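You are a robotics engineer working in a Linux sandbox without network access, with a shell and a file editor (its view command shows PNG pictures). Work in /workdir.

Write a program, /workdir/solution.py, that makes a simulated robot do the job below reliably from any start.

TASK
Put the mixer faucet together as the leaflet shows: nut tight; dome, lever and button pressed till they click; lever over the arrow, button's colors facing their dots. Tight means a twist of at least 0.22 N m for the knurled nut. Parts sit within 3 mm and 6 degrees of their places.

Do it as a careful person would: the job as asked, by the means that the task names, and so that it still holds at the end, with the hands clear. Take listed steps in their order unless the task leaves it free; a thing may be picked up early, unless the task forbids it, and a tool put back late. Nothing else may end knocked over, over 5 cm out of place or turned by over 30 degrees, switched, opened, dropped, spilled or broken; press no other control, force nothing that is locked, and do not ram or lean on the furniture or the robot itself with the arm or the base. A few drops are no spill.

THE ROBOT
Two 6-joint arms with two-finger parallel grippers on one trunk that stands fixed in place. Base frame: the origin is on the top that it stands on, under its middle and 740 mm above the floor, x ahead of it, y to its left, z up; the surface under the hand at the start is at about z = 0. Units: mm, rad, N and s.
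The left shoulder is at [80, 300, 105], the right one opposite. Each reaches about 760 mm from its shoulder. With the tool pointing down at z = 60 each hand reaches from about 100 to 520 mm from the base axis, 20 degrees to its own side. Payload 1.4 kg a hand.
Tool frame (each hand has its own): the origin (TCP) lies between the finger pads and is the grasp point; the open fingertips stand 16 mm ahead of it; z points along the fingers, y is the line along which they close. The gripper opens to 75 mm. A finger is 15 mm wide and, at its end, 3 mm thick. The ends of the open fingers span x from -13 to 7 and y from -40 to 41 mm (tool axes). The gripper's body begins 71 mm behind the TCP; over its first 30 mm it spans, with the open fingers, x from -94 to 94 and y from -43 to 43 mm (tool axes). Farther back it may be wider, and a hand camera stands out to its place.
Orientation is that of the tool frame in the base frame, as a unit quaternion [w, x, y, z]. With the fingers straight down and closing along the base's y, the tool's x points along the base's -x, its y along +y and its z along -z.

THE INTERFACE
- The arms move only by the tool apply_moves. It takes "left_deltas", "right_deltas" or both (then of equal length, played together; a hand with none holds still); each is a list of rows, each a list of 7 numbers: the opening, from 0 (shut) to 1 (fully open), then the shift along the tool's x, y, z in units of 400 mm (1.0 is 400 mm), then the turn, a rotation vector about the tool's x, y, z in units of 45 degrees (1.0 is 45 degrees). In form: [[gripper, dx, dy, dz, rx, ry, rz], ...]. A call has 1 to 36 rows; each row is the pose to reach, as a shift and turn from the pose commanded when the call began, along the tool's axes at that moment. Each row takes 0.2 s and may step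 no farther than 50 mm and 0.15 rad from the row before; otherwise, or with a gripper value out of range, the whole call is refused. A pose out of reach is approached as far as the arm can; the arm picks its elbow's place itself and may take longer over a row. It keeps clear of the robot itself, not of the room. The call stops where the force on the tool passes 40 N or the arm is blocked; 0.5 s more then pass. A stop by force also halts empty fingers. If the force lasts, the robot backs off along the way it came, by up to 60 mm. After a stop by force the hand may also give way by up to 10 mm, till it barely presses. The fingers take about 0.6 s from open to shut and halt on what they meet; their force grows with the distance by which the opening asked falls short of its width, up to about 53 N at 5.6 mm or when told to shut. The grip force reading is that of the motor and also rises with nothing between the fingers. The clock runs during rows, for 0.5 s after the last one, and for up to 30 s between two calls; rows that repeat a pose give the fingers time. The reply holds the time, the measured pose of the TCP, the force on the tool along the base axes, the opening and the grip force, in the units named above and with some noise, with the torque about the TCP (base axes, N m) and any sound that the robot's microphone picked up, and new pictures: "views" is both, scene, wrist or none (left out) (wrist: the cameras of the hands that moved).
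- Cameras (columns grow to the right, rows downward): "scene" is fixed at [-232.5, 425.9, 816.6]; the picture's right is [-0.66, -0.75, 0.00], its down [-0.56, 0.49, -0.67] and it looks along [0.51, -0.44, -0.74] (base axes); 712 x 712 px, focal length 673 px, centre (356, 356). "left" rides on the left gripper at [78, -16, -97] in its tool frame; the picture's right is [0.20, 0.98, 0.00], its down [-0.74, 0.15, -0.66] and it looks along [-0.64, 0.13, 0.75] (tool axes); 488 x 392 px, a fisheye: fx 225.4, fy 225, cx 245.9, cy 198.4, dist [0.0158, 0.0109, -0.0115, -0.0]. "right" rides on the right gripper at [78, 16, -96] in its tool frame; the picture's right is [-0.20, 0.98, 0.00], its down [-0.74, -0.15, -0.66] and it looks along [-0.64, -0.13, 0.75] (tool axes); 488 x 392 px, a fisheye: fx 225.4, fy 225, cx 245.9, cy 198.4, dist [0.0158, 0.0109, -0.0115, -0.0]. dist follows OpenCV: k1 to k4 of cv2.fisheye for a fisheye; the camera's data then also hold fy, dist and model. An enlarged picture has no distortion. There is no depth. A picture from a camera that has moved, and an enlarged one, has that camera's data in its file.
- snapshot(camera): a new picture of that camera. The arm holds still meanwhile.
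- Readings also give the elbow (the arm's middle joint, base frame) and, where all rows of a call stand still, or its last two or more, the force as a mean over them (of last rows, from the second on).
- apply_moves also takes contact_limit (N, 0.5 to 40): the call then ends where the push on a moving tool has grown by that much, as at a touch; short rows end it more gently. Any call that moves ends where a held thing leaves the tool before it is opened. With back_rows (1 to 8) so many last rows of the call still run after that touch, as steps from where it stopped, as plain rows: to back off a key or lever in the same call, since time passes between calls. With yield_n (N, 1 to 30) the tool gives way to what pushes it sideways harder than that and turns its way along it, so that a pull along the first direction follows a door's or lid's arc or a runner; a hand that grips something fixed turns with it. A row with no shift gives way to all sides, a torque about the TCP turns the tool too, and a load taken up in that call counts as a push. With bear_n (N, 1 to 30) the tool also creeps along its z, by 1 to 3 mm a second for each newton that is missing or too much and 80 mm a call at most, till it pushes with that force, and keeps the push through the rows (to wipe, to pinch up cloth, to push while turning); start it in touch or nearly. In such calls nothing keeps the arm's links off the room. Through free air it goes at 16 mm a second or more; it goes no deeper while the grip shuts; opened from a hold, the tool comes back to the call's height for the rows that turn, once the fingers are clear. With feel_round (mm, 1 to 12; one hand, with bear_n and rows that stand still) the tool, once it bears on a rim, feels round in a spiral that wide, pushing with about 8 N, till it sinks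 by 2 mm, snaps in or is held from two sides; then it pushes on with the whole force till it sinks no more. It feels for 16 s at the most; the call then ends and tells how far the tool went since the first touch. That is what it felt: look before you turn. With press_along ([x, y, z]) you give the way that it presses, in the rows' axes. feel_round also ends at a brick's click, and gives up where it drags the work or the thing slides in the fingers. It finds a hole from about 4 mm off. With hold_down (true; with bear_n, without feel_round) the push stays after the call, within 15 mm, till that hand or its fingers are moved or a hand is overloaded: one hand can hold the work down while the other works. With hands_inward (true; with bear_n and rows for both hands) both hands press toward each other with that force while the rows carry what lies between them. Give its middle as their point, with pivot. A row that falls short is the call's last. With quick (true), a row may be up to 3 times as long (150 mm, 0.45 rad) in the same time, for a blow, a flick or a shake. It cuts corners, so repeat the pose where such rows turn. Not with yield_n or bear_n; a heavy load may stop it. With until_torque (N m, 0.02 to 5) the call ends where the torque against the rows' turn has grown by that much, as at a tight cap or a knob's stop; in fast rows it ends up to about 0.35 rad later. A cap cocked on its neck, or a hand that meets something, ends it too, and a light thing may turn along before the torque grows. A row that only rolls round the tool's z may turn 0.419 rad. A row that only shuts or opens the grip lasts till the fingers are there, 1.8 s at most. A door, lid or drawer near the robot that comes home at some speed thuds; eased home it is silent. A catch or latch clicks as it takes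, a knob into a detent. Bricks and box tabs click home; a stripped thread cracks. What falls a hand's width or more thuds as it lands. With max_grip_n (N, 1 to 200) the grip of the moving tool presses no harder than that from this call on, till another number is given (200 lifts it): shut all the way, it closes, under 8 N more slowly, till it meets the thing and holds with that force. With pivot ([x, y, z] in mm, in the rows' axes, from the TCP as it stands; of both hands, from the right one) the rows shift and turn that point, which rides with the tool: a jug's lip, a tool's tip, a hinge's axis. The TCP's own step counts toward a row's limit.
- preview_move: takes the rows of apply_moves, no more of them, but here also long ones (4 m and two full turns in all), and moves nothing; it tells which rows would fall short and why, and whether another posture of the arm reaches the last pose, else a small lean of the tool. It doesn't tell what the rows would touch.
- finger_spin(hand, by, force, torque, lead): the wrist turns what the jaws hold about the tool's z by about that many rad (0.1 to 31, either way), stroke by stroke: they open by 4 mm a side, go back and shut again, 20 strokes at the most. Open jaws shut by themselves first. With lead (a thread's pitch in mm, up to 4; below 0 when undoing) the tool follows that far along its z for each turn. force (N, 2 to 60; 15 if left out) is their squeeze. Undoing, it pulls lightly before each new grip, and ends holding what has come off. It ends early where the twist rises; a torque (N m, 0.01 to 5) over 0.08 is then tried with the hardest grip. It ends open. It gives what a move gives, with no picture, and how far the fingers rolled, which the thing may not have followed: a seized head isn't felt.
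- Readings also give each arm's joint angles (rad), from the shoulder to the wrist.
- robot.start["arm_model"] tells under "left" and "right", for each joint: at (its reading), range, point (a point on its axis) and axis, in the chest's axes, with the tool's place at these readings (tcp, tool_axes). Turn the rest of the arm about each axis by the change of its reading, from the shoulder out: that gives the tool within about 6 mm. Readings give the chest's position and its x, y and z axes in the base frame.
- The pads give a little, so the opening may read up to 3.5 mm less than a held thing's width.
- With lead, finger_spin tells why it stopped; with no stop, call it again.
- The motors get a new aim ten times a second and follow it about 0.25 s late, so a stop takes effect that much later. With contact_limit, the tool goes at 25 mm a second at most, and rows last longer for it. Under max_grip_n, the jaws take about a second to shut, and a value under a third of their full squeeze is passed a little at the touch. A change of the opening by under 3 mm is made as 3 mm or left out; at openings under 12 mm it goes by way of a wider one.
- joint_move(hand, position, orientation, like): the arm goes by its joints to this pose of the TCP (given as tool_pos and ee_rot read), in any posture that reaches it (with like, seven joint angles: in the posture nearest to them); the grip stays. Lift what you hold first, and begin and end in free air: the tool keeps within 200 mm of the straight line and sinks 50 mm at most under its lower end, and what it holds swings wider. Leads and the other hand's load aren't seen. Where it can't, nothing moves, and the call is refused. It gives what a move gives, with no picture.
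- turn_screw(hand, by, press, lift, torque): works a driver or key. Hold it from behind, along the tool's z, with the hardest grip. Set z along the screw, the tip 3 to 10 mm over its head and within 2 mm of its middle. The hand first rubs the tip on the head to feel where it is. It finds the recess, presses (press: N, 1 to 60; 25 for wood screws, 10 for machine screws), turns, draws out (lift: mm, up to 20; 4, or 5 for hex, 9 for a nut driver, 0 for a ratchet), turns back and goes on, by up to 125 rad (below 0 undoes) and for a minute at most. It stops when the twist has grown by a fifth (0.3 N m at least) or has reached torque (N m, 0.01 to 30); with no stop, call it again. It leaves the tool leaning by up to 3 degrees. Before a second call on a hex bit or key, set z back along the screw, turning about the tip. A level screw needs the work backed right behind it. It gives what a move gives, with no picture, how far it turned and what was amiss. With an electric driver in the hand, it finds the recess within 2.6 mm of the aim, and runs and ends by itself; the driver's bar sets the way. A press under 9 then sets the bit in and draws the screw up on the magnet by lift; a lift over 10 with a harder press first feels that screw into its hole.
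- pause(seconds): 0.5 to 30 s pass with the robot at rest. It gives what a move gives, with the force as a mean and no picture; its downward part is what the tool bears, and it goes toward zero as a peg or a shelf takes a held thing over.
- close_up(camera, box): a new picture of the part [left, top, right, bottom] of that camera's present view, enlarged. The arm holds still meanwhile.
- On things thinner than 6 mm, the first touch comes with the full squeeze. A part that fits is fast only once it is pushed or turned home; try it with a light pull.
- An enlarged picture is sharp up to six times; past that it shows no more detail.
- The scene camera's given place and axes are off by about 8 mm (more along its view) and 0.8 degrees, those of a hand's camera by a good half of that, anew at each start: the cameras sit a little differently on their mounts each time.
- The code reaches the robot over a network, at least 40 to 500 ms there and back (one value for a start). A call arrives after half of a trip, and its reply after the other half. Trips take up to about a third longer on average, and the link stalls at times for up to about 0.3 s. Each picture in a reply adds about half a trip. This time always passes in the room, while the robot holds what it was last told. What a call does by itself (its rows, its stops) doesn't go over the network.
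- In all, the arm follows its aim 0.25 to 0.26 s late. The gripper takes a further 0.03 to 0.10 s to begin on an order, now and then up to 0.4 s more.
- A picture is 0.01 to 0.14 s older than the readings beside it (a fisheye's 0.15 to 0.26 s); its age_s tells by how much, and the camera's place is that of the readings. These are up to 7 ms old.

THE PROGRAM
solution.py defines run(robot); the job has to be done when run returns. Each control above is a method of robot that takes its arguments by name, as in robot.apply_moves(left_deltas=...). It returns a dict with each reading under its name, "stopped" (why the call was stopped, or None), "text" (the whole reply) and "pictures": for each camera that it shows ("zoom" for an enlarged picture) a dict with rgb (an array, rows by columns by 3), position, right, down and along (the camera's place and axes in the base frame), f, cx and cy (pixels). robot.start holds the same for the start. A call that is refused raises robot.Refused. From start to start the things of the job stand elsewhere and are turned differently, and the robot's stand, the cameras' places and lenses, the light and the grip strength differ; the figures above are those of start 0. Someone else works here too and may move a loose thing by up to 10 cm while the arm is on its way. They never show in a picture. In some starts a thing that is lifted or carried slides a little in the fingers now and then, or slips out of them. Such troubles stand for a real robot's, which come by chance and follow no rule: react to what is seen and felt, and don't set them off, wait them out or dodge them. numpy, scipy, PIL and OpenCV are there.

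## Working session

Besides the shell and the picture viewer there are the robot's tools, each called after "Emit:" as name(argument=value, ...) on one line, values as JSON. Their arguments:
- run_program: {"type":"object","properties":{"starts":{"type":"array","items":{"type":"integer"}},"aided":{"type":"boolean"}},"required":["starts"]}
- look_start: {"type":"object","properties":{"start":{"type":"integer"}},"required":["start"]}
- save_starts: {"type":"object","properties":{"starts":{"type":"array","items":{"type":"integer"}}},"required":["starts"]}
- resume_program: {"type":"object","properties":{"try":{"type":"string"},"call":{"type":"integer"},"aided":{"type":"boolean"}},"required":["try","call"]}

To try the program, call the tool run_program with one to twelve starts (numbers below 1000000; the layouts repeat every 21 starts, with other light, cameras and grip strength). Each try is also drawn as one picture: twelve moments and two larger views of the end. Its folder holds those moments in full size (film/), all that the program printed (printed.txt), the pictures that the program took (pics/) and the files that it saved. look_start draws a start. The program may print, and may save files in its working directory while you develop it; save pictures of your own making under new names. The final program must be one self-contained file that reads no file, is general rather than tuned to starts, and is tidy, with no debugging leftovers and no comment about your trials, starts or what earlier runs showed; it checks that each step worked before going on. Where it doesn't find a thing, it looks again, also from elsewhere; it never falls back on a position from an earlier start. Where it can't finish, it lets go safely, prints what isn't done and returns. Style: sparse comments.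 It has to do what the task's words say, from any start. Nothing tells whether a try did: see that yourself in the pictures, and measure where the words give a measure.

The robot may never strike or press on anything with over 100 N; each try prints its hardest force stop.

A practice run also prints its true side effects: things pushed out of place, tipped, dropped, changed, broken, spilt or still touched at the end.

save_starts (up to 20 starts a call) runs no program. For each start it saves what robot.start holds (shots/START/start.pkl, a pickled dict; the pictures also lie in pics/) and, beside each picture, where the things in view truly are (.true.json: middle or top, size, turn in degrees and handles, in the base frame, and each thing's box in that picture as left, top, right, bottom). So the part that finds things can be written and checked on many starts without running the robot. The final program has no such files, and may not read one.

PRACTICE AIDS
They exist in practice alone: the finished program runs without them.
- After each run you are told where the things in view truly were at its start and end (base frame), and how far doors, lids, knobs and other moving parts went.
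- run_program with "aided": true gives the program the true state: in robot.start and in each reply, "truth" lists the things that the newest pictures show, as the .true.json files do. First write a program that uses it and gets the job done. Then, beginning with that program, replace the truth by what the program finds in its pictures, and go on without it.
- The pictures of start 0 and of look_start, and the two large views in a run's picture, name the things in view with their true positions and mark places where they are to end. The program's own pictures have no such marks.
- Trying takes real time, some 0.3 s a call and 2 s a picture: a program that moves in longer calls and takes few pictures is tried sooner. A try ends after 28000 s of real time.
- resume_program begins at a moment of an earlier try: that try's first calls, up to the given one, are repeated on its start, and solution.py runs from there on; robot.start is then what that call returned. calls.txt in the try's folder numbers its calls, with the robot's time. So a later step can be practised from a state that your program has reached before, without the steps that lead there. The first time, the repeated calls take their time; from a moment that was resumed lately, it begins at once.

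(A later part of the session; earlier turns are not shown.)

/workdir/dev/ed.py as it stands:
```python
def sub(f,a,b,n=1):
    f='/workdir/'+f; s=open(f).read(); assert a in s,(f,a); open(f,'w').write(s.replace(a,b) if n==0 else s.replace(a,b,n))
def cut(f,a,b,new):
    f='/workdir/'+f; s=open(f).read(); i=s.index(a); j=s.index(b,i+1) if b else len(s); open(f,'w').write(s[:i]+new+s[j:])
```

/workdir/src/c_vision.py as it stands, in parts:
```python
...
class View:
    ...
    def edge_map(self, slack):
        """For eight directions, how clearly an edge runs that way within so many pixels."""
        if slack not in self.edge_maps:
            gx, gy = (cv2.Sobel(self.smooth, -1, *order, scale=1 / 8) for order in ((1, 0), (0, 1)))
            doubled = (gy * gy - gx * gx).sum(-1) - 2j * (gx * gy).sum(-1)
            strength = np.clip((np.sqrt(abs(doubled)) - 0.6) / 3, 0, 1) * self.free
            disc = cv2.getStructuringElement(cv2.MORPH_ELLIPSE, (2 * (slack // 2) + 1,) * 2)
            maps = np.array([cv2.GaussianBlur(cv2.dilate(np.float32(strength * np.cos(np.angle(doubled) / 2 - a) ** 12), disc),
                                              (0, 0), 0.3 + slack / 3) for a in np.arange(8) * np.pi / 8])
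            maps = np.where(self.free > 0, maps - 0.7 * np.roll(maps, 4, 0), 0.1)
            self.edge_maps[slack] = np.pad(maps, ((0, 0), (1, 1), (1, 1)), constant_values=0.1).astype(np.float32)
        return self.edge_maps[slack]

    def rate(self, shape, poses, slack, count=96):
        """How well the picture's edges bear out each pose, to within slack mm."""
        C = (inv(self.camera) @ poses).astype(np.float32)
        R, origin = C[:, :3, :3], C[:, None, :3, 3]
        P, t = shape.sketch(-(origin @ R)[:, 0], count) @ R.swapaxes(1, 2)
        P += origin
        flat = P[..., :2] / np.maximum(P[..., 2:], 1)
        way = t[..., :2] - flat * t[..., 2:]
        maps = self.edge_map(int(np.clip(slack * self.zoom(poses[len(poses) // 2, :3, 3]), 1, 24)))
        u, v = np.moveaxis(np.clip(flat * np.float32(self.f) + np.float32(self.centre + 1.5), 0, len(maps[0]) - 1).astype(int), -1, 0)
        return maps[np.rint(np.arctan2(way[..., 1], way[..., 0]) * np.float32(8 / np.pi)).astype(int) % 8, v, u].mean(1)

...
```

```bash
cd /workdir; sed -n 1,260p src/f_job.py
```

```text
# ---------------------------------------------------------------- the job

TILES = [(30, -400), (-140, -400), (-140, -210), (30, -210), (-140, 0), (30, 210), (-140, 210), (-140, 400), (30, 400)]
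TWIST, PITCH = 0.35, 2.0


class Job:
    def __init__(self, robot):
        self.robot = robot
        self.arms = [Arm(robot, "left"), Arm(robot, "right")]
        self.cell = Cell(self.arms)
        self.parts, self.block = self.cell.parts, self.cell.block
        self.granite, self.views, self.done = None, [], []

    # ---- getting about

    def travel(self, arm, goal):
        """Moves an arm to joint angles, with the other one out of the way."""
        other = self.cell.other(arm)
        if not other.load and abs(other.motors - other.parking()).max() > 0.1:
            self.move(other, other.parking())
        self.move(arm, goal)

    def move(self, arm, goal):
        aims, last = [arm.aim], arm.motors
        for stop in self.cell.route(arm, goal):
            if abs(stop - last).max() > 1e-6:
                aims, last = aims + arm.swing(aims[-1], stop) + [stop], stop
        arm.go(aims[1:] + [goal])

    def turn_to(self, point, radius, distance, elevation, arms=None, skip=None):
        """Brings the camera that is best placed to bear on a point, and gives its arm."""
        options = [(*self.cell.viewpoint(arm, point, distance, elevation, radius, skip), arm) for arm in arms or self.arms]
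        cost, motors, arm = min(options, key=lambda option: option[0])
        if not np.isfinite(cost):
            raise NoView("no camera gets a view")
        self.travel(arm, motors)
        return arm

    def look_at(self, point, radius, *where):
        return self.turn_to(point, radius, *where).look(point + radius * np.r_[np.eye(3), -np.eye(3)])

    # ---- finding things

    def find_block(self):
        """Lays the world frame on the block. Till it is found, the arms keep well away from the table's far sides."""
        stand = shift(-260, -90, 0)
        for arm in self.arms:
            arm.stand = stand
        picture = self.robot.start["pictures"]["scene"]
        views = itertools.chain([View(picture, stand @ camera_pose(picture))],
                                (self.look_at(vector(20, y, 0), 160, 360, rad(60), self.arms[:1]) for y in (-120, 0, -240, -60, -180)))
        for view in views:
            T = spot_block(view)
            if T is not None:
                for arm in self.arms:
                    arm.stand = inv(level(T)) @ stand
                return
        raise Trouble("the faucet block is not found")

    def calibrate(self):
        shots = []
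        for arm in self.arms:
            for motors in self.postures(arm):
                self.travel(arm, motors)
                view = arm.look(SLAB_CORNERS, 20)
                T = spot_block(view)
                if T is not None:
                    shots.append((arm, view, fit([view], BLOCK, T, [0.3] * 3 + [40] * 3, (6, 4, 3, 2, 1.5, 1, 1))[0]))
        self.granite = Granite([view for _, view, _ in shots], [T for *_, T in shots])
        shots = [(arm, view, self.granite.track(view, T)) for arm, view, T in shots]
        for arm in self.arms:
            own = [(view, T) for owner, view, T in shots if owner is arm and T is not None]
            if len(own) < 6:
                raise Trouble(f"the {arm.name} camera does not see the block well enough")
            print(f"{arm.name} arm calibrated to {arm.calibrate(*zip(*own)):.1f} mm")

    def postures(self, arm):
        """Unlike postures in which the camera sees the block."""
        x, y, z, azimuth, lean, roll = self.cell.dice.uniform([-170, -80, 170, -1.9, -0.6, -0.5], [30, 240, 280, 1.9, 0.8, 0.5], (8000, 6)).T
        tools = shift(x, arm.side * y, z) @ leaning(arm.azimuth([0, 0]) + azimuth, lean) @ turn(roll, 0, 0)
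        motors, eyes = arm.motors_for(tools), at(tools, arm.mount[:3, 3])
        uv = arm.fisheye(at(inv(tools @ arm.mount), MARKS))
        motors = motors[(room(motors) > 0.08) & ((uv > [90, 35]) & (uv < [400, 150])).all((1, 2))
                        & (eyes[:, 2] > 0.6 * norm(eyes, axis=1)) & (eyes[:, 0] < -20)]
        gaps = self.cell.gaps(arm, motors, arm.opening)
        motors = motors[np.delete(gaps, [4, 5, 6], 1).min(1) > MARGIN]
        chosen = [motors[norm(motors - motors.mean(0), axis=1).argmin()]]
        while len(chosen) < 11:
            chosen.append(motors[norm((motors[:, None] - chosen) * [2, 2, 2, 2, 1.5, 1], axis=-1).min(1).argmax()])
        return chosen[:1] + sorted(chosen[1:], key=lambda q: q[5])

    def overview(self, x, y):
        view = self.look_at(vector(x, y, 10), 160, 330, rad(62))
        view.blank(at(self.block.pose, BLOCK.skin[BLOCK.skin[:, 2] < SLAB + 1]))
        return view

    def survey(self):
        self.views = []
        for x, y in TILES:
            with contextlib.suppress(NoView):
                self.views.append(self.overview(x, y))
        self.cell.trays = spot_trays(self.views)
        note_trays(self)

    def sightings(self, part, views):
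        known = [thing for thing in self.cell.things() if thing not in self.cell.trays]
        found = [sighting for view in views for sighting in sightings(view, part, known, self.cell.dice)]
        return [poses for _, poses in sorted(found, key=lambda sighting: -sighting[0])]

    def find(self, part):
        """Looks closely wherever the wide views hint at the part; takes new ones if that fails."""
        part.lose()
        for attempt in range(4):
            if attempt or not self.views:
                self.survey()
            elif part.last_seen is not None:
                self.views = [self.overview(*at(part.last_seen, part.shape.middle)[:2])]
            tried = []
            for poses in self.sightings(part, self.views):
                point = at(poses[0], part.shape.middle)
                if len(tried) < 4 and all(norm(point - other) > 30 for other in tried):
                    tried.append(point)
                    with contextlib.suppress(NoView):
                        if self.identify(part, point):
                            return
            if part.last_seen is not None and self.inspect(part):
                return
        raise Missing(f"the {part.name} is not found")

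    def identify(self, part, point):
        view = self.look_at(point, norm(part.shape.half) + 25, 260, rad(65 if part.shape is CARTRIDGE else 50))
        for poses in self.sightings(part, [view])[:2]:
            T, score = self.sharpen(part, [view], poses, [0.08, 0.08, 0.1, 2.5, 2.5, 4])
            score = (score + view.rate(part.shape, T[None], 1.2)[0]) / 2
            note("find", part, view, T, score)
            if score > part.clear:
                part.pose = lug_turn(view, T) if part.shape is CARTRIDGE else T
                return True
        return False

    def sharpen(self, part, views, guesses, doubt):
        """The part's pose near the guesses, and how well the views bear it out."""
        first = np.reshape(guesses, (-1, 4, 4))[0]
        screens = [thing for thing in self.cell.things(part) if norm(thing.middle() - first[:3, 3]) < 200]
        T, score = refine(views, part.shape, guesses, doubt, screens=screens)
        if part.shape is BUTTON:
            return button_turn(views, T), score
        return T if part.keyed else T @ turn(0, 0, -heading(inv(first) @ T)), score

    def sight_block(self, arm):
        """The block's pose as the arm now sees it. Follows the block if it has been moved."""
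        view = arm.look(at(self.block.pose, SLAB_CORNERS), 10)
        T = self.granite.track(view, self.block.pose)
        if T is None:
            T = spot_block(view)
            T = None if T is None else self.granite.track(view, T)
        if T is None:
            return self.block.pose
        change = level(T) @ inv(self.block.pose)
        if norm(at(change, at(self.block.pose, SLAB_CORNERS)) - at(self.block.pose, SLAB_CORNERS), axis=1).max() > 6:
            for thing in [self.block] + self.done:
                thing.pose = change @ thing.pose
            raise Trouble("the block has moved")
        return T

    def inspect(self, part):
        """Measures where a part sits on the faucet, from more sides if it is not plainly in its seat; False if it is not there."""
        dice, views, results = self.cell.dice, [], []
        last = part.last_seen if part.pose is None else part.pose
        seat = at_height(self.block.pose, part.seat) @ turn(0, 0, heading(inv(self.block.pose) @ last))
        highest = np.clip(last[2, 3], part.seat + 6, part.entry) + 6 - part.seat
        lift = dice.uniform(0, highest, 1500) * (np.arange(1500) % 3 > 0)
        guesses = raised(seat, lift) @ turn(*(dice.normal(size=(3, 1500)) * [0.015 + lift / 150, 0.015 + lift / 150, 0.1 + 0 * lift]))
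        size = norm(part.shape.half)
        for elevation in rad([50, 60, 40] if part.shape is BUTTON else [32, 42, 25]):
            arm = self.turn_to(at(seat, part.shape.middle), size, 170 + size, elevation, skip=part)
            T = self.sight_block(arm)
            views.append(arm.look(np.r_[at(seat, part.shape.skin), at(raised(seat, highest), part.shape.skin)], 12))
            views[-1].camera = self.block.pose @ inv(T) @ views[-1].camera
            T, score = self.sharpen(part, views, guesses, [0.025, 0.025, 0.05, 0.6, 0.6, 1.5])
            note("seat", part, views[-1], T, score)
            if score > 0.47 and T[2, 3] > part.seat - 2:
                results.append(T)
                if score > 0.57 and self.seated(part, T):
                    break
        if results:
            part.pose = results[-1]
        return bool(results)

    def on_faucet(self, T):
        return norm((T - self.block.pose)[:2, 3]) < 12 and T[2, 3] > SLAB - 5

    def seated(self, part, T):
        return self.on_faucet(T) and T[2, 3] < part.seat + 2 + (part.drop + 2) * part.loose and tilt(T) < rad(5 + 3 * part.loose)

    def askew(self, part):
        return heading(inv(self.block.pose) @ part.pose)

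    # ---- handling

    def targets(self, part):
        """The poses in which a part may go on, what speaks against each, and the height from which it comes."""
        yaws = rad(range(-90, 91, 15) if part.shape is SPOUT else [0] if part.keyed else range(0, 360, 15))
        lowest = part.seat + part.drop
        return at_height(self.block.pose, lowest) @ turn(0, 0, yaws), (yaws != 0) * (1 + abs(yaws) / 2) * part.keyed, self.top() + 20 - lowest

    def top(self):
        return max(thing.points()[:, 2].max() for thing in [self.block] + self.done if thing.shape is not SPOUT)

    def take(self, arm, part, grasp):
        """Closes the fingers on a part, looking at it again and again on the way down."""
        arm.opening = part.opening
        self.travel(arm, arm.motors_for(raised(part.pose @ grasp, LIFT)))
        for heights in ((35,), (20, 12), ()):
            view = arm.look(part.core(part.pose), 12)
            T, score = self.sharpen(part, [view], part.pose, [0.03, 0.03, 0.1, 4, 4, 2])
            note("pre", part, view, T, score)
            if score < 0.5:
                part.lose()
                raise Trouble(f"the {part.name} is no longer there")
            part.pose = T
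            for height in heights:
                arm.creep(raised(T @ grasp, height))
        part.failed_grasps.append(T @ grasp)
        miss = arm.descend(T @ grasp, [0, 0, 12], 1.0)
        arm.grip(0, max_grip_n=200)
        print("  grasp miss", miss, "width", arm.width, arm.force)
        if not -4 < arm.width - part.width < 1.8:
            part.lose()
            raise Trouble(f"the fingers missed the {part.name}")
        part.failed_grasps.pop()
        arm.load, arm.hold, arm.snapped = part, inv(arm.tool) @ T, False

    def release(self, arm):
        part = arm.unload()
        arm.grip(part.opening - 2)
        self.withdraw(arm)

    def withdraw(self, arm):
        """Lifts a hand, with its load or with open fingers, clear of what lies under it."""
        if not arm.load and arm.opening == 0:
            arm.grip(arm.width + 8)
        low = (arm.carried if arm.load else arm.tool @ shift(0, 0, 16))[:3, 3]
        near = norm((low - self.block.pose[:3, 3])[:2]) < 60
        height = (self.top() + 25 if near else LIFT + 15) - low[2]
        if height > 5:
            arm.rise(height)

    def check_hold(self, arm):
        """Measures how the part lies in the fingers, and gives how far it has moved there."""
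        part, guess = arm.load, arm.carried
        view = arm.look(part.core(guess), 16)
        T, score = self.sharpen(part, [view], guess, [0.04] * 3 + [1.2] * 3)
        x, z, pitch, yaw = (self.cell.dice.normal(size=(2500, 4)) * [6, 6, 0.15, 0.25 * part.keyed]).T
        slips = arm.tool @ shift(x, 0, z) @ about([0, 0, 10], turn(0, pitch, 0)) @ arm.hold @ turn(0, 0, yaw)
        slipped, better = self.sharpen(part, [view], slips, [0.04, 0.04, 0.08, 1.5, 1.5, 1.5])
        print("   slip", round(better, 2), round(score, 2), (inv(T) @ slipped)[:3, 3], np.degrees(rotvec(inv(T) @ slipped)))
        if better > score + 0.05:
            T, score = slipped, better
```

```bash
cd /workdir; sed -n 260,500p src/f_job.py; cat dev/full.py dev/harness.py dev/k1.py dev/build.py
```

```text
            T, score = slipped, better
        note("hand", part, view, T, score)
        print("   moved in hand", (inv(guess) @ T)[:3, 3], np.degrees(rotvec(inv(guess) @ T)))
        arm.hold = inv(arm.tool) @ T
        return norm(at(T, part.shape.skin) - at(guess, part.shape.skin), axis=1).max()

    def move_part(self, part):
        """Takes a part to the faucet, or to a stop on the way."""
        targets, penalties, above = self.targets(part)
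        arm, grasp, goal = self.cell.plan(part, targets, penalties, above)
        print(part.name, arm.name, round(self.cell.cost, 1), "spare", part.opening - part.width, "h", at(grasp, [0, 0, 16])[2].round(), pp(goal), "lean", np.degrees(np.arcsin(-grasp[2, 0])).round())
        if not arm.load:
            self.take(arm, part, grasp)
            self.withdraw(arm)
        self.travel(arm, arm.motors_for(raised(goal, above if self.on_faucet(goal) else LIFT) @ inv(arm.hold)))
        if self.check_hold(arm) > 8:
            return
        if self.on_faucet(goal):
            checkpoint(self, "hover " + part.name)
            self.insert(arm, goal)
        else:
            self.set_down(arm, goal)

    def set_down(self, arm, goal):
        arm.descend(goal @ inv(arm.hold), arm.hold[:3, 3], 1.5)
        self.release(arm)

    def insert(self, arm, goal):
        part = arm.load
        mouth = vector(0, 0, part.entry)
        arm.descend(at_height(goal, part.entry + 12) @ inv(arm.hold), arm.hold[:3, 3], 1.5)
        off = at(self.sight_block(arm), mouth) - at(self.block.pose, mouth)
        print("  trim", off)
        goal = shift(*off[:2], 0) @ goal
        self.check_hold(arm)
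        miss = arm.descend(at_height(goal, part.entry + 3) @ inv(arm.hold), arm.hold[:3, 3], 0.5)
        print("  settle", miss, pp(arm.carried))
        self.slide(arm, goal, goal[2, 3] + 2 * part.snaps)
        self.release(arm)
        part.loose &= not (part.snaps and arm.snapped)

    def slide(self, arm, goal, depth):
        """Lowers the held part over the goal till its foot is at this depth, wiggling it where it catches."""
        step = 6.0
        while arm.carried[2, 3] > depth + 2:
            before, lead = arm.carried[2, 3], arm.lead
            aim = max(before - step, depth - 1)
            arm.creep(at_height(goal, np.linspace(before, aim, 4)[1:]) @ inv(arm.hold))
            print("    slide", round(aim, 1), pp(arm.carried), arm.force)
            if arm.carried[2, 3] < before - 0.4 * (before - aim):
                step = min(step + 3, 15)
            elif arm.carried[2, 3] < depth + (2 if arm.load.snaps else 4):
                break
            else:
                arm.lead, step = lead, 6.0
                self.wiggle(arm, goal)

    def wiggle(self, arm, goal):
        """Rubs the held part to and fro in a star under a light push, till it sinks."""
        top, lag, bias = arm.carried[2, 3], 6.0, np.zeros(2)
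        for k in range(32):
            here = (arm.carried - goal)[:2, 3]
            spot = min(2 + 0.15 * k, 5) * np.array([np.cos(2.7 * k), np.sin(2.7 * k)])
            way = unit(spot - here)
            aims = np.linspace(here + 0.7 * lag * way, spot + lag * way, 4) + bias
            rocking = np.linspace(0, (-1) ** k * min(0.03 + 0.008 * k, 0.2), 4) * (arm.load.shape in (CARTRIDGE, LEVER))
            arm.trace(shift(*aims.T, 0) @ at_height(goal, top) @ turn(0, 0, rocking) @ inv(arm.hold), 2 + k / 16)
            print("    wiggle", k, spot, round(lag, 1), bias, pp(arm.carried), arm.force)
            if arm.carried[2, 3] < top - 2.5:
                return
            short = spot - (arm.carried - goal)[:2, 3]
            lag, bias = np.clip(lag + 0.6 * short @ way, 1, 14), np.clip(bias + 0.3 * short, -6, 6)
        raise Trouble(f"the {arm.load.name} does not go on")

    def press(self, part):
        """Pushes on the part's top with the fingertips, ever harder, and gives whether it clicks."""
        azimuth, lean = np.reshape(np.meshgrid(rad(range(0, 360, 10)), rad(range(6, 42, 7))), (2, -1))
        tips = fingertips(azimuth, lean, 0, part.shape.middle[2] + part.shape.half[2])
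        choice = self.cell.choose(part, part.pose[None], raised(tips, 3), ((lean - rad(13)) / rad(15)) ** 2)
        if not choice:
            raise Trouble(f"no hand can press the {part.name}")
        arm, T = choice[0], part.pose @ raised(choice[1], -3)
        arm.opening, arm.snapped = part.span, False
        self.travel(arm, arm.motors_for(raised(T, 35)))
        T = shift(*(at(self.sight_block(arm), T[:3, 3]) - at(self.block.pose, T[:3, 3]))[:2], 0) @ T
        arm.descend(raised(T, 2.5), [6, 0, 16], 0.6)
        for force in range(3, 52, 4):
            stop = arm.trace(T, force)
            print("  push", force, at(arm.tool, [6, 0, 16]), np.degrees(rotvec(arm.tool @ inv(T))), arm.force, arm.width)
            if stop or arm.snapped or arm.force[2] > 32:
                break
        arm.trace(T)
        arm.rise(35)
        part.loose = not arm.snapped
        return arm.snapped

    def swivel(self, part):
        """Turns a part on the faucet toward the arrow."""
        for angle in -self.askew(part) * np.array([1, 0.5, 0.25]):
            choice = self.cell.choose(part, part.pose @ turn(0, 0, np.linspace(0, angle, 7)), *grasps(part))
            if choice:
                break
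        else:
            raise Trouble(f"no hand can turn the {part.name}")
        arm, grasp = choice
        self.take(arm, part, grasp)
        arc = about(self.block.pose[:3, 3], turn(0, 0, np.linspace(0, angle, 12))) @ arm.tool
        arm.creep(arc)
        arm.creep(arc[-1])
        self.release(arm)

    def strokes(self, nut):
        """The arm and the longest clockwise sweep of its tool round the nut."""
        sweeps = []
        for arm, lean in itertools.product(self.arms, rad([15, 22, 29])):
            azimuths = arm.azimuth(nut.pose[:3, 3]) + rad(np.arange(80, -81, -8))
            tools = shift(*self.block.pose[:2, 3], 0) @ fingertips(azimuths, lean, 8 * lean - 6.5, nut.pose[2, 3] + 5)
            motors = arm.motors_for(raised(tools[:, None], np.array([-6, 10, 50])))
            free = room(motors).min(1) > 0.08
            free[free] = self.cell.gaps(arm, motors[free, 1:], 75, nut).min((1, 2)) > 3
            sweeps += [(arm, tools[list(run)]) for ok, run in itertools.groupby(range(len(free)), lambda i: free[i]) if ok]
        arm, sweep = max(sweeps + [(None, [])], key=lambda option: len(option[1]))
        if len(sweep) < 6:
            raise Trouble("no hand can turn the nut")
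        return arm, sweep

    def tighten(self, nut):
        """Screws the nut down, stroke by stroke, till a fresh grip turns it no farther."""
        arm, sweep = self.strokes(nut)
        arm.opening, tight = 75, False
        self.travel(arm, arm.motors_for(raised(sweep[0], 50)))
        for _ in range(4 + 200 // (len(sweep) - 1)):
            arm.descend(sweep[0], [0, 0, 12], 1.5)
            arm.grip(0, max_grip_n=19)
            if abs(arm.width - nut.width) > 4:
                raise Trouble("the fingers missed the nut")
            start = heading(arm.tool)
            stop = arm.trace(between(sweep[0], sweep[5], angle=0.025) if tight else sweep[1:], 3, until_torque=TWIST)
            turned = (start - heading(arm.tool) + 0.3) % (2 * np.pi) - 0.3
            print("  stroke", np.degrees(turned).round(1), stop, arm.reply[arm.name + "_wrist_torque"], arm.width)
            arm.grip(75)
            if stop and "torque" not in stop:
                raise Trouble(f"the {arm.name} hand stopped: {stop}")
            if stop and tight:
                nut.loose = False
                return self.withdraw(arm)
            tight = bool(stop)
            sweep = raised(sweep, -PITCH * turned / (2 * np.pi))
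            arm.trace(sweep[int(max(turned, 0) / rad(8))::-1])
        raise Trouble("the nut does not get tight")

    # ---- the whole

    def advance(self, part):
        """Takes the next step toward a part's being mounted, and gives whether it is."""
        for arm in self.arms:
            self.withdraw(arm)
        if part.pose is None:
            self.find(part)
        if any(arm.load for arm in self.arms) or not self.on_faucet(part.pose):
            self.move_part(part)
            return False
        if not self.inspect(part):
            if part not in self.done:
                part.lose()
            raise Trouble(f"the {part.name} is not seen on the faucet")
        seated = part in self.done or self.seated(part, part.pose)
        if part.shape is NUT and part.pose[2, 3] < part.seat + part.drop + 4 and (part.loose or not seated):
            self.tighten(part)
        elif not seated:
            self.move_part(part)
        elif part.keyed and part.shape is not CARTRIDGE and abs(self.askew(part)) > rad(3.5):
            self.swivel(part)
        elif not part.loose:
            return True
        elif not self.press(part):
            print(f"The {part.name} does not click.")
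            self.move_part(part)
        return False

    def mount(self, part):
        for _ in range(14):
            try:
                if self.advance(part):
                    return
            except Trouble as trouble:
                print(f"{part.name}: {trouble}")
        raise Trouble(f"the {part.name} is not in its place")

    def assemble(self):
        self.find_block()
        self.calibrate()
        checkpoint(self, "calibrated")
        for part in self.parts:
            self.find(part)
        checkpoint(self, "found")
        for part in self.parts:
            self.mount(part)
            self.done.append(part)
            if part.shape is SPOUT:  # from now on, fingers on its collar would also grip the nut
                part.grip_x, part.width, part.opening, part.grips = OUTLET, 25, 40, (88, 94)
            checkpoint(self, "done " + part.name)
        for part in self.parts:
            if part.shape in (SPOUT, LEVER):
                self.mount(part)

    def retire(self):
        """Sets down whatever a hand still holds and parks both arms."""
        for arm in self.arms:
            with contextlib.suppress(Trouble):
                self.withdraw(arm)
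                if arm.load:
                    self.put_aside(arm)
        for arm in self.arms:
            with contextlib.suppress(Trouble):
                self.move(arm, arm.parking())

    def put_aside(self, arm):
        spots = raised(self.cell.free_spots(arm.load)[:, None], np.array([0, 4, 8])).reshape(-1, 4, 4)
        cost = self.cell.effort(arm, arm.load, spots, inv(arm.hold)[None], np.array([0, 35, LIFT]))[:, 0] + spots[:, 2, 3]
        if np.isfinite(cost).any():
            self.travel(arm, arm.motors_for(raised(spots[cost.argmin()], LIFT) @ inv(arm.hold)))
            self.set_down(arm, spots[cost.argmin()])


def run(robot):
    job = Job(robot)
    try:
        job.assemble()
        print("The faucet is assembled.")
    except (Trouble, Missing) as trouble:
        print(f"Stopped: {trouble}. Not mounted:", ", ".join(p.name for p in job.parts if p not in job.done) or "none")
    job.retire()
from harness import *
def run(robot):
    robot=Proxy(robot); job=restore(robot)
    if not job: sol.run(robot); print('END',robot.t,time.time()-robot.t0); return
    job.block=job.cell.block; job.views=getattr(job,'views',[])
    try:
        for p in job.parts:
            if p.pose is None and p.last_seen is None: job.find(p)
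        for p in job.parts[len(job.done):]:
            job.mount(p); job.done.append(p); checkpoint(job,'done '+p.name)
            if p.shape is SPOUT: p.grip_x,p.width,p.opening,p.grips=OUTLET,25,40,(88,94)
        for p in job.parts:
            if p.shape in (SPOUT,LEVER): job.mount(p)
        print('The faucet is assembled.')
    except (Trouble,Missing) as e: print('Stopped',e)
    job.retire()
"""dev only: checkpoints, truth, pictures"""
import pickle, glob, os, time, sys, io
import sol
from sol import *
np.set_printoptions(precision=2,suppress=True,linewidth=190)
ST=int(os.getcwd().split('start')[-1].split('_')[0]) if 'start' in os.getcwd() else -1
class Proxy:
    def __init__(s,robot): s.r=robot; s.start=robot.start; s.Refused=robot.Refused; s.n=0; s.t=robot.start['time_s']; s.t0=time.time(); s.truth=robot.start.get('truth'); s.pics=0; s.nt=0; s.wait=0
    def __getattr__(s,k):
        f=getattr(s.r,k)
        def g(**kw):
            t=time.time(); r=f(**kw); s.wait+=time.time()-t; s.n+=1; s.t=r.get('time_s',s.t); s.last=r; s.nt=s.n if 'time_s' in r else s.nt
            if r.get('pictures'): s.pics+=1
            if r.get('truth'): s.truth=r['truth']
            if k in ('apply_moves','finger_spin','pause'):
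                ex=[l for l in r['text'].split('\n') if not l.startswith(('time_s','left_','right_','chest','stops so far')) and 'joints allow' not in l]
                if ex: print('   [%d]'%s.n,' | '.join(ex)[:300])
            return r
        return g
class P(pickle.Pickler):
    def persistent_id(s,o):
        if isinstance(o,Proxy): return 'robot'
        if isinstance(o,Shape):
            for k,v in vars(sol).items():
                if v is o: return k
            for i,v in enumerate(TRAYS):
                if v is o: return 'TRAYS%d'%i
def unp(path,robot):
    class U(pickle.Unpickler):
        def persistent_load(s,k): return robot if k=='robot' else TRAYS[int(k[5:])] if k.startswith('TRAYS') else getattr(sol,k)
    return U(open(path,'rb')).load()
def save(job,label=''):
    r=job.robot; print(f'== CKPT call {r.nt} t={r.t} real={time.time()-r.t0:.0f} wait={r.wait:.0f} pics={r.pics} {label}')
    P(open(f'ck_{r.t:.1f}.pkl','wb')).dump((r.n,job))
def restore(robot):
    if robot.t==0: return None
    f=sorted(glob.glob(f'/workdir/runs/*_start{ST}/ck_{robot.t:.1f}.pkl'))[-1]; robot.n,job=unp(f,robot); print('restored',f)
    for p,q in zip(job.parts,kit()):
        for k,v in vars(q).items():
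            if k!='pose' and (k not in STATE or not hasattr(p,k)): setattr(p,k,v)
    for p in job.done:
        if p.shape is SPOUT: p.grip_x,p.width,p.opening,p.grips=OUTLET,25,40,(88,94)
    return job
STATE=()
NAMES={'foot ring':'foot ring','lower glide ring':'glide ring','upper glide ring':'glide ring','spout':'swivel spout','cartridge':'valve cartridge','nut':'knurled nut','dome':'dome cover','lever':'faucet lever','button':'hot and cold button'}
def all_truth(st):
    import json
    T={}
    for s in range(st%21,42,21):
        for f in glob.glob(f'/workdir/shots/{s}/pics/*.true.json'):
            for t in json.load(open(f))['things']: T[(t['name'],tuple(t['centre']))]=t
        if T: break
    return list(T.values())
def seed(cell,truth):
    b=np.array([t for t in truth if t['name']=='faucet block'][0]['centre'])*[1,1,0]; used=[]
    for p in cell.parts:
        c=[t for t in truth if t['name']==NAMES[p.name] and t not in used]
        if not c: print('no truth',p.name); continue
        t=c[0]; used.append(t); R=turn(0,0,rad(t['yaw']+90))@turn(0,-rad(t['tilt']),0)
        if p.shape is SPOUT and t['tilt']==80: R=pose(Rotation.from_matrix([[0,.16,.99],[-.96,-.26,.04],[.26,-.95,.16]]).as_matrix(),0)
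        p.pose=shift(*(t['centre']-b))@R@shift(*-p.shape.middle)
    cell.trays=[Thing('tray',TRAYS[int(t['size'][2]<50)],shift(*(t['centre']-b)[:2],0)@turn(0,0,rad(t['yaw']+90))) for t in truth if t['name']=='parts tray' and t['size'][0]>200]
    cell.ground=FLOOR
def pp(T): return f"{T[:3,3]} yaw {np.degrees(heading(T)):.1f} tilt {np.degrees(tilt(T)):.1f}"
def draw(v,items,z=2):
    im=cv2.resize(v.rgb,None,fx=z,fy=z,interpolation=cv2.INTER_CUBIC)
    for shape,T in items:
        for u in v.pixel(at(T,shape.edges(at(inv(T),v.eye))[0])):
            if abs(u).max()<3000: cv2.circle(im,tuple(np.round((u+.5)*z-.5).astype(int).tolist()),2,(0,255,0),-1)
    return im
def pack(v): return dict(rgb=v.rgb,f=v.f,cx=v.centre[0]+.5,cy=v.centre[1]+.5,camera=v.camera,free=v.free>0)
def unpack(d):
    v=View(d,d['camera']); v.free=d['free'].astype(np.float32); return v
class Fake:
    def __init__(s,st): s.start=pickle.load(open(f'/workdir/shots/{st}/start.pkl','rb'))
def offline(st):
    job=Job(Fake(st)); T=all_truth(st); seed(job.cell,T); b=[t for t in T if t['name']=='faucet block'][0]['centre']
    for a in job.arms: a.stand=shift(-b[0],-b[1],0); a.motors=a.aim=a.parking()
    return job
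def note(label,part,view,T,score):
    n=len(glob.glob('v_*.jpg')); print(f'  {label} #{n} {part.name}: {pp(T)} score {score:.2f}')
    cv2.imwrite(f'v_{n:03}_{label}.jpg',draw(view,[(part.shape,T)])[...,::-1]); pickle.dump((label,part.name,pack(view),T,score),open(f'v_{n:03}.pkl','wb'))
sol.note=note; sol.pp=pp
if ST>=0: sys.stdout=open('log.txt','w',buffering=1)
STATE=('last_seen','loose','opening','failed_grasps')
View.__getstate__=lambda s:{k:({} if k=='edge_maps' else v) for k,v in vars(s).items()}
def note_trays(job):
    c=Cell(job.arms)
    try: seed(c,all_truth(ST))
    except Exception: pass
    for t in job.cell.trays: print('  tray',pp(t.pose),[pp(u.pose) for u in c.trays if u.shape is t.shape][:1])
    pickle.dump([(pack(v),None) for v in job.views],open('tiles.pkl','wb'))
def checkpoint(job,label):
    if label=='found':
        c=Cell(job.arms)
        try:
            seed(c,all_truth(ST))
            for p in job.parts:
                q=min([q for q in c.parts if q.shape is p.shape and q.pose is not None],key=lambda q:norm(q.middle()-p.middle()))
                print(f'  err {p.name:17}',p.middle()-q.middle(),'yaw',np.degrees(wrap(heading(p.pose)-heading(q.pose))).round()*p.keyed,'tilt',np.degrees(tilt(p.pose)).round(),np.degrees(tilt(q.pose)).round())
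        except Exception as e: print('no truth',e)
    if label.startswith('done') and job.robot.truth: print('  truth',[(t['name'][-8:],t['centre'],t['yaw'],t['tilt']) for t in job.robot.truth if t['name'] in (NAMES[job.done[-1].name],'faucet block')])
    save(job,label)
sol.note_trays=note_trays; sol.checkpoint=checkpoint
"""kinematic dry run: ideal robot, vision replaced by belief"""
from harness import *
import io, contextlib, traceback
class Ideal:
    class Refused(Exception): pass
    def __init__(s,job): s.job=job; s.t=0; s.turn=0; s.truth=None
    def apply_moves(s,left_deltas=None,right_deltas=None,**o):
        arm=s.job.arms[left_deltas is None]; rows=np.array(left_deltas or right_deltas); s.t+=.2*len(rows)+.8
        P=twist(np.c_[rows[:,4:]*np.pi/4,rows[:,1:4]*400].T); D=inv(np.r_[np.eye(4)[None],P[:-1]])@P
        assert norm(D[:,:3,3],axis=1).max()<50 and norm(rotvec(D),axis=1).max()<.15,(norm(D[:,:3,3],axis=1).max(),norm(rotvec(D),axis=1).max())
        T=links(arm.side,arm.aim)[-1]@P[-1]; q=joints(arm.side,T); q=q if np.isfinite(q).all() else arm.aim; stop=None
        w=rows[-1,0]*75
        if w==0 and getattr(s,'part',None): w=s.part.width-1
        if 'until_torque' in o:
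            s.turn+=.14*len(rows)
            if s.turn>19: stop='the torque grew'
        n=arm.name
        return {n+'_joint angles':np.insert(q,2,0),n+'_tool_pos':T[:3,3],n+'_grip_width':w,n+'_ft_force':[0,0,0],n+'_wrist_torque':[0,0,0],'text':'heard: snap' if s.pressing else '','stopped':stop}
def dry(st,verbose=False,spin=0):
    job=offline(st); r=job.robot=Ideal(job); r.pressing=False; job.block=job.cell.block
    for a in job.arms: a.robot=r; a.look=lambda *a,**k:None
    for p in job.parts:
        if p.pose is None: p.pose=p.resting(-120,100,0,0,p.rests[0])
    sol.note=lambda *a:None; sol.checkpoint=lambda *a:None
    job.sight_block=lambda arm:job.block.pose
    job.sharpen=lambda part,views,g,d:(np.reshape(g,(-1,4,4))[0],.8)
    job.check_hold=lambda arm:0
    def inspect(part):
        size=norm(part.shape.half); job.turn_to(part.middle(),size,170+size,rad(32),skip=part)
        part.pose=at_height(job.block.pose,part.seat+(part.drop if part.loose else 0))@turn(0,0,heading(part.pose))
        if spin and part in job.done and not getattr(part,'spun',0): part.spun=1; part.pose=part.pose@turn(0,0,spin)
        return True
    job.inspect=inspect; job.find_block=job.calibrate=lambda:None; job.find=lambda p:None
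    adv=job.advance; pr=job.press; ch=job.cell.choose
    def advance(p): r.part=p; return adv(p)
    def press(p):
        r.pressing=True
        try: return pr(p)
        finally: r.pressing=False
    def choose(part,*a):
        c=ch(part,*a)
        print('choose',part.name,c and (c[0].name,np.degrees(np.arcsin(-c[1][2,0])).round(),at(c[1],[0,0,16]).round())); return c
    job.advance=advance; job.press=press; job.cell.choose=choose
    out=io.StringIO(); t=time.time()
    with contextlib.redirect_stdout(out):
        try: job.assemble(); job.retire(); print('OK')
        except Exception: print(traceback.format_exc())
    print('start',st,'sim',round(r.t),'cpu',round(time.time()-t))
    print('\n'.join('   '+l for l in out.getvalue().splitlines() if verbose or not l.startswith(('  grasp','  trim','  settle','    ','  push','  stroke'))),flush=True)
if __name__=='__main__':
    for st in sys.argv[1:]: dry(int(st),spin=.2)
import glob
open('/workdir/dev/sol.py','w').write(''.join(open(f).read() for f in sorted(glob.glob('/workdir/src/[a-z]_*.py'))).rstrip()+'\n')
```

```bash
cd /workdir; cp -r src dev/src_ctx7; cd dev; python3 - <<'E'
from ed import *
sub('src/c_vision.py',"""            self.edge_maps[slack] = np.pad(maps, ((0, 0), (1, 1), (1, 1)), constant_values=0.1).astype(np.float32)
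""","""            self.edge_maps[slack] = np.int8(np.rint(100 * np.pad(maps, ((0, 0), (1, 1), (1, 1)), constant_values=0.1)))
""")
sub('src/c_vision.py',"% 8, v, u].mean(1)","% 8, v, u].mean(1) / 100")
sub('src/c_vision.py',"how clearly an edge runs that way within so many pixels.","how clearly (in per cent) an edge runs that way within so many pixels.")
sub('dev/harness.py',"pics={r.pics} {label}')","pics={r.pics} rss={resource.getrusage(0).ru_maxrss>>10} {label}')")
sub('dev/harness.py',"import pickle, glob, os, time, sys, io","import pickle, glob, os, time, sys, io, resource")
sub('dev/k1.py',"'cpu',round(time.time()-t))","'cpu',round(time.time()-t),'rss',resource.getrusage(0).ru_maxrss>>10)")
E
python3 build.py; for s in 0 14; do python3 k1.py $s & done; wait; free -m; python3 -c "
import resource,sol; print(resource.getrusage(0).ru_maxrss>>10)"
```

```text
start 0 sim 742 cpu 36 rss 381
   foot ring right 1.6 spare 15 h 4.0 [ 0.  0. 45.] yaw -45.0 tilt 0.0 lean 43.0
   lower glide ring left 1.7 spare 15 h -2.0 [ 0.   0.  56.5] yaw -60.0 tilt 0.0 lean 22.0
   spout left 2.7 spare 15 h 17.0 [ 0.  0. 48.] yaw -30.0 tilt 0.0 lean 29.0
   choose spout ('left', np.float64(22.0), array([ 2., -1., 16.]))
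   upper glide ring left 2.3 spare 15 h -2.0 [  0.   0. 107.] yaw -45.0 tilt 0.0 lean 15.0
   cartridge right 2.3 spare 15 h 44.0 [ 0.  0. 85.] yaw 0.0 tilt 0.0 lean 29.0
   nut right 1.1 spare 15 h 7.0 [  0.    0.  109.5] yaw 45.0 tilt 0.0 lean 29.0
   dome right 1.6 spare 15 h 9.0 [  0.    0.  124.5] yaw 90.0 tilt 0.0 lean 29.0
   choose dome ('right', np.float64(27.0), array([ 5., -3., 24.]))
   lever right 2.9 spare 15 h 9.0 [ -95.   -120.      4.39] yaw -40.0 tilt 15.0 lean 15.0
   lever left 1.0 spare 15 h 10.0 [  0.    0.  143.5] yaw 0.0 tilt 0.0 lean 29.0
   choose lever ('right', np.float64(34.0), array([ 3.,  4., 37.]))
   button right 4.8 spare 15 h 10.0 [  0.   0. 167.] yaw 0.0 tilt 0.0 lean 22.0
   choose button ('right', np.float64(34.0), array([ 2.,  4., 19.]))
   choose spout ('right', np.float64(29.0), array([-128.,    2.,   97.]))
   choose lever ('right', np.float64(29.0), array([ 2.,  1., 10.]))
   OK
start 14 sim 831 cpu 41 rss 500
   foot ring left 4.6 spare 15 h 0.0 [-125.    0.    0.] yaw -20.0 tilt 0.0 lean 1.0
   foot ring right 1.7 spare 15 h 4.0 [ 0.  0. 45.] yaw -30.0 tilt 0.0 lean 43.0
   lower glide ring left 1.6 spare 15 h -2.0 [ 0.   0.  56.5] yaw -45.0 tilt 0.0 lean 22.0
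   spout left 3.7 spare 15 h 17.0 [ 0.  0. 48.] yaw 90.0 tilt 0.0 lean 29.0
   choose spout ('left', np.float64(15.0), array([ 1., -1., 16.]))
   upper glide ring left 2.1 spare 15 h -2.0 [  0.   0. 107.] yaw -45.0 tilt 0.0 lean 22.0
   cartridge right 4.9 spare 15 h 43.0 [ -95. -120.    0.] yaw -40.0 tilt 0.0 lean 22.0
   cartridge left 2.3 spare 15 h 44.0 [ 0.  0. 85.] yaw 0.0 tilt 0.0 lean 29.0
   nut right 1.2 spare 15 h 7.0 [  0.    0.  109.5] yaw 45.0 tilt 0.0 lean 29.0
   dome right 2.8 spare 15 h 9.0 [  0.    0.  124.5] yaw -120.0 tilt 0.0 lean 29.0
   choose dome ('left', np.float64(27.0), array([ 1.,  5., 24.]))
   lever right 2.4 spare 15 h 9.0 [-170.   -210.      4.39] yaw -100.0 tilt 15.0 lean 22.0
   lever left 0.8 spare 15 h 10.0 [  0.    0.  143.5] yaw 0.0 tilt 0.0 lean 29.0
   choose lever ('left', np.float64(27.0), array([ 4., -3., 36.]))
   button right 5.5 spare 15 h 12.0 [  0.   0. 167.] yaw 0.0 tilt 0.0 lean 36.0
   choose button ('left', np.float64(27.0), array([ 4., -3., 18.]))
   choose spout ('left', np.float64(43.0), array([-127.,   -2.,   92.]))
   choose lever ('left', np.float64(29.0), array([ 3., -1., 10.]))
   OK
               total        used        free      shared  buff/cache   available
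Mem:            3984         367        3247          13         599        3617
Swap:              0           0           0
115
```

```bash
cd /workdir; cat brief.sh log.sh; grep CKPT runs/032_start4/log.txt; ls runs | tail -30; for r in runs/*/; do if grep -q "slipped out" $r/log.txt 2>/dev/null; then echo $r $(grep -c "slipped out" $r/log.txt); fi; done
```

```text
#!/bin/bash
# brief.sh run [from] : log without the detail lines
grep -v "^    slide\|^    wiggle\|^  push\|^   slip\|^   moved\|^  pre \|^  grasp\|^  settle\|^  hand\|^  trim\|^  find\|^  tray\|^  err\|^  stroke\|^  truth" /workdir/runs/$1/log.txt | cut -c1-${2:-140}
cut -c1-${2:-150} /workdir/runs/$1/log.txt
== CKPT call 45 t=97.7 real=79 wait=66 pics=22 calibrated
== CKPT call 91 t=281.1 real=791 wait=158 pics=41 found
== CKPT call 106 t=311.8 real=815 wait=178 pics=45 hover foot ring
== CKPT call 127 t=344.1 real=845 wait=206 pics=49 done foot ring
== CKPT call 143 t=374.1 real=870 wait=226 pics=53 hover lower glide ring
== CKPT call 166 t=406.4 real=902 wait=256 pics=57 done lower glide ring
== CKPT call 181 t=434.9 real=929 wait=277 pics=61 hover spout
== CKPT call 202 t=466.1 real=961 wait=307 pics=65 done spout
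== CKPT call 219 t=493.2 real=988 wait=329 pics=69 hover upper glide ring
== CKPT call 236 t=520.6 real=1014 wait=353 pics=73 done upper glide ring
== CKPT call 253 t=553.9 real=1041 wait=376 pics=77 hover cartridge
== CKPT call 272 t=579.5 real=1074 wait=407 pics=81 done cartridge
== CKPT call 288 t=610.1 real=1107 wait=435 pics=85 hover nut
== CKPT call 383 t=870.1 real=1442 wait=767 pics=91 done nut
== CKPT call 398 t=899.2 real=1467 wait=787 pics=95 hover dome
== CKPT call 453 t=985.2 real=1556 wait=872 pics=102 done dome
== CKPT call 469 t=1019.4 real=1584 wait=897 pics=106 hover lever
== CKPT call 541 t=1143.6 real=1760 wait=1068 pics=113 done lever
== CKPT call 593 t=1264.4 real=1870 wait=1159 pics=125 hover button
== CKPT call 629 t=1313.1 real=1933 wait=1216 pics=134 done button
019_start0
020_start0
021_start0
021_start1
021_start4
022_start0
023_start0
024_start0
025_start0
026_start0
027_start0
028_start11
028_start6
028_start8
029_start14
029_start19
029_start2
029_start6
030_start0
030_start14
030_start19
031_start6
032_start0
032_start1
032_start14
032_start19
032_start2
032_start3
032_start4
032_start5
runs/030_start14/ 1
runs/032_start19/ 2
```

```bash
cd /workdir; ./brief.sh 032_start4 | cut -c1-170 | tail -150
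```

```text
left arm calibrated to 0.3 mm
right arm calibrated to 0.4 mm
== CKPT call 45 t=97.7 real=79 wait=66 pics=22 calibrated
== CKPT call 91 t=281.1 real=791 wait=158 pics=41 found
foot ring left 4.3 spare 15 h 3.0 [ 0.  0. 45.] yaw 90.0 tilt 0.0 lean 29.0
== CKPT call 106 t=311.8 real=815 wait=178 pics=45 hover foot ring
  seat #15 foot ring: [-0.5  -0.34 33.56] yaw 94.7 tilt 0.8 score 0.58
== CKPT call 127 t=344.1 real=845 wait=206 pics=49 done foot ring
lower glide ring left 1.7 spare 15 h -2.0 [ 0.   0.  56.5] yaw -165.0 tilt 0.0 lean 22.0
== CKPT call 143 t=374.1 real=870 wait=226 pics=53 hover lower glide ring
  seat #21 lower glide ring: [-0.2  -0.47 44.75] yaw -168.1 tilt 0.5 score 0.68
== CKPT call 166 t=406.4 real=902 wait=256 pics=57 done lower glide ring
spout left 1.7 spare 15 h 17.0 [ 0.  0. 48.] yaw 0.0 tilt 0.0 lean 29.0
== CKPT call 181 t=434.9 real=929 wait=277 pics=61 hover spout
  seat #27 spout: [ 0.88 -0.45 48.44] yaw 2.9 tilt 2.3 score 0.70
== CKPT call 202 t=466.1 real=961 wait=307 pics=65 done spout
upper glide ring left 2.2 spare 15 h 2.0 [  0.   0. 107.] yaw -105.0 tilt 0.0 lean 22.0
== CKPT call 219 t=493.2 real=988 wait=329 pics=69 hover upper glide ring
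  seat #33 upper glide ring: [ -0.42   0.18 100.1 ] yaw -110.0 tilt 1.6 score 0.74
== CKPT call 236 t=520.6 real=1014 wait=353 pics=73 done upper glide ring
cartridge left 2.3 spare 15 h 44.0 [ 0.  0. 85.] yaw 0.0 tilt 0.0 lean 29.0
== CKPT call 253 t=553.9 real=1041 wait=376 pics=77 hover cartridge
  seat #39 cartridge: [ 0.25  0.17 84.91] yaw 0.1 tilt 0.7 score 0.79
== CKPT call 272 t=579.5 real=1074 wait=407 pics=81 done cartridge
nut right 1.3 spare 15 h 7.0 [  0.    0.  109.5] yaw 15.0 tilt 0.0 lean 29.0
== CKPT call 288 t=610.1 real=1107 wait=435 pics=85 hover nut
  seat #45 nut: [ -0.26   0.07 108.97] yaw 12.6 tilt 0.5 score 0.67
   [365] stopped in row 23 (left hand): the torque grew by the amount asked; the commanded pose is now the measured one
   [373] stopped in row 3 (left hand): the torque grew by the amount asked; the commanded pose is now the measured one
   [379] stopped in row 4 (left hand): the torque grew by the amount asked; the commanded pose is now the measured one
  seat #46 nut: [ -0.12   0.01 104.55] yaw 14.3 tilt 0.5 score 0.63
== CKPT call 383 t=870.1 real=1442 wait=767 pics=91 done nut
dome right 1.9 spare 15 h 9.0 [  0.    0.  124.5] yaw 30.0 tilt 0.0 lean 29.0
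== CKPT call 398 t=899.2 real=1467 wait=787 pics=95 hover dome
  seat #52 dome: [ -0.45  -0.18 126.24] yaw 26.0 tilt 0.5 score 0.84
   [449] heard: snap
  seat #53 dome: [ -0.11   0.03 124.84] yaw 28.2 tilt 0.3 score 0.83
== CKPT call 453 t=985.2 real=1556 wait=872 pics=102 done dome
lever left 1.0 spare 15 h 10.0 [  0.    0.  143.5] yaw 0.0 tilt 0.0 lean 29.0
== CKPT call 469 t=1019.4 real=1584 wait=897 pics=106 hover lever
  seat #59 lever: [  2.09   3.09 145.28] yaw -1.5 tilt 5.2 score 0.59
   [538] heard: snap
  seat #60 lever: [  0.64  -0.12 142.98] yaw -0.3 tilt 0.2 score 0.61
== CKPT call 541 t=1143.6 real=1760 wait=1068 pics=113 done lever
button right 5.6 spare 15 h 10.0 [ -20. -210.    4.] yaw 20.0 tilt 0.0 lean 15.0
button: the button is no longer there
button right 5.3 spare 15 h 10.0 [ -20. -210.    4.] yaw 40.0 tilt 0.0 lean 22.0
button left 3.8 spare 15 h 11.0 [  0.   0. 167.] yaw 0.0 tilt 0.0 lean 29.0
== CKPT call 593 t=1264.4 real=1870 wait=1159 pics=125 hover button
   [606] heard: snap
  seat #73 button: [  0.24   0.24 168.42] yaw -3.9 tilt 1.0 score 0.80
  seat #77 button: [  0.     0.39 168.63] yaw -0.8 tilt 0.8 score 0.82
== CKPT call 629 t=1313.1 real=1933 wait=1216 pics=134 done button
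  seat #78 spout: [-0.38 -1.01 49.83] yaw 3.3 tilt 2.1 score 0.67
  seat #79 lever: [  0.08   1.9  143.9 ] yaw -0.1 tilt 1.9 score 0.58
The faucet is assembled.
END 1335.1 1951.344111919403
```

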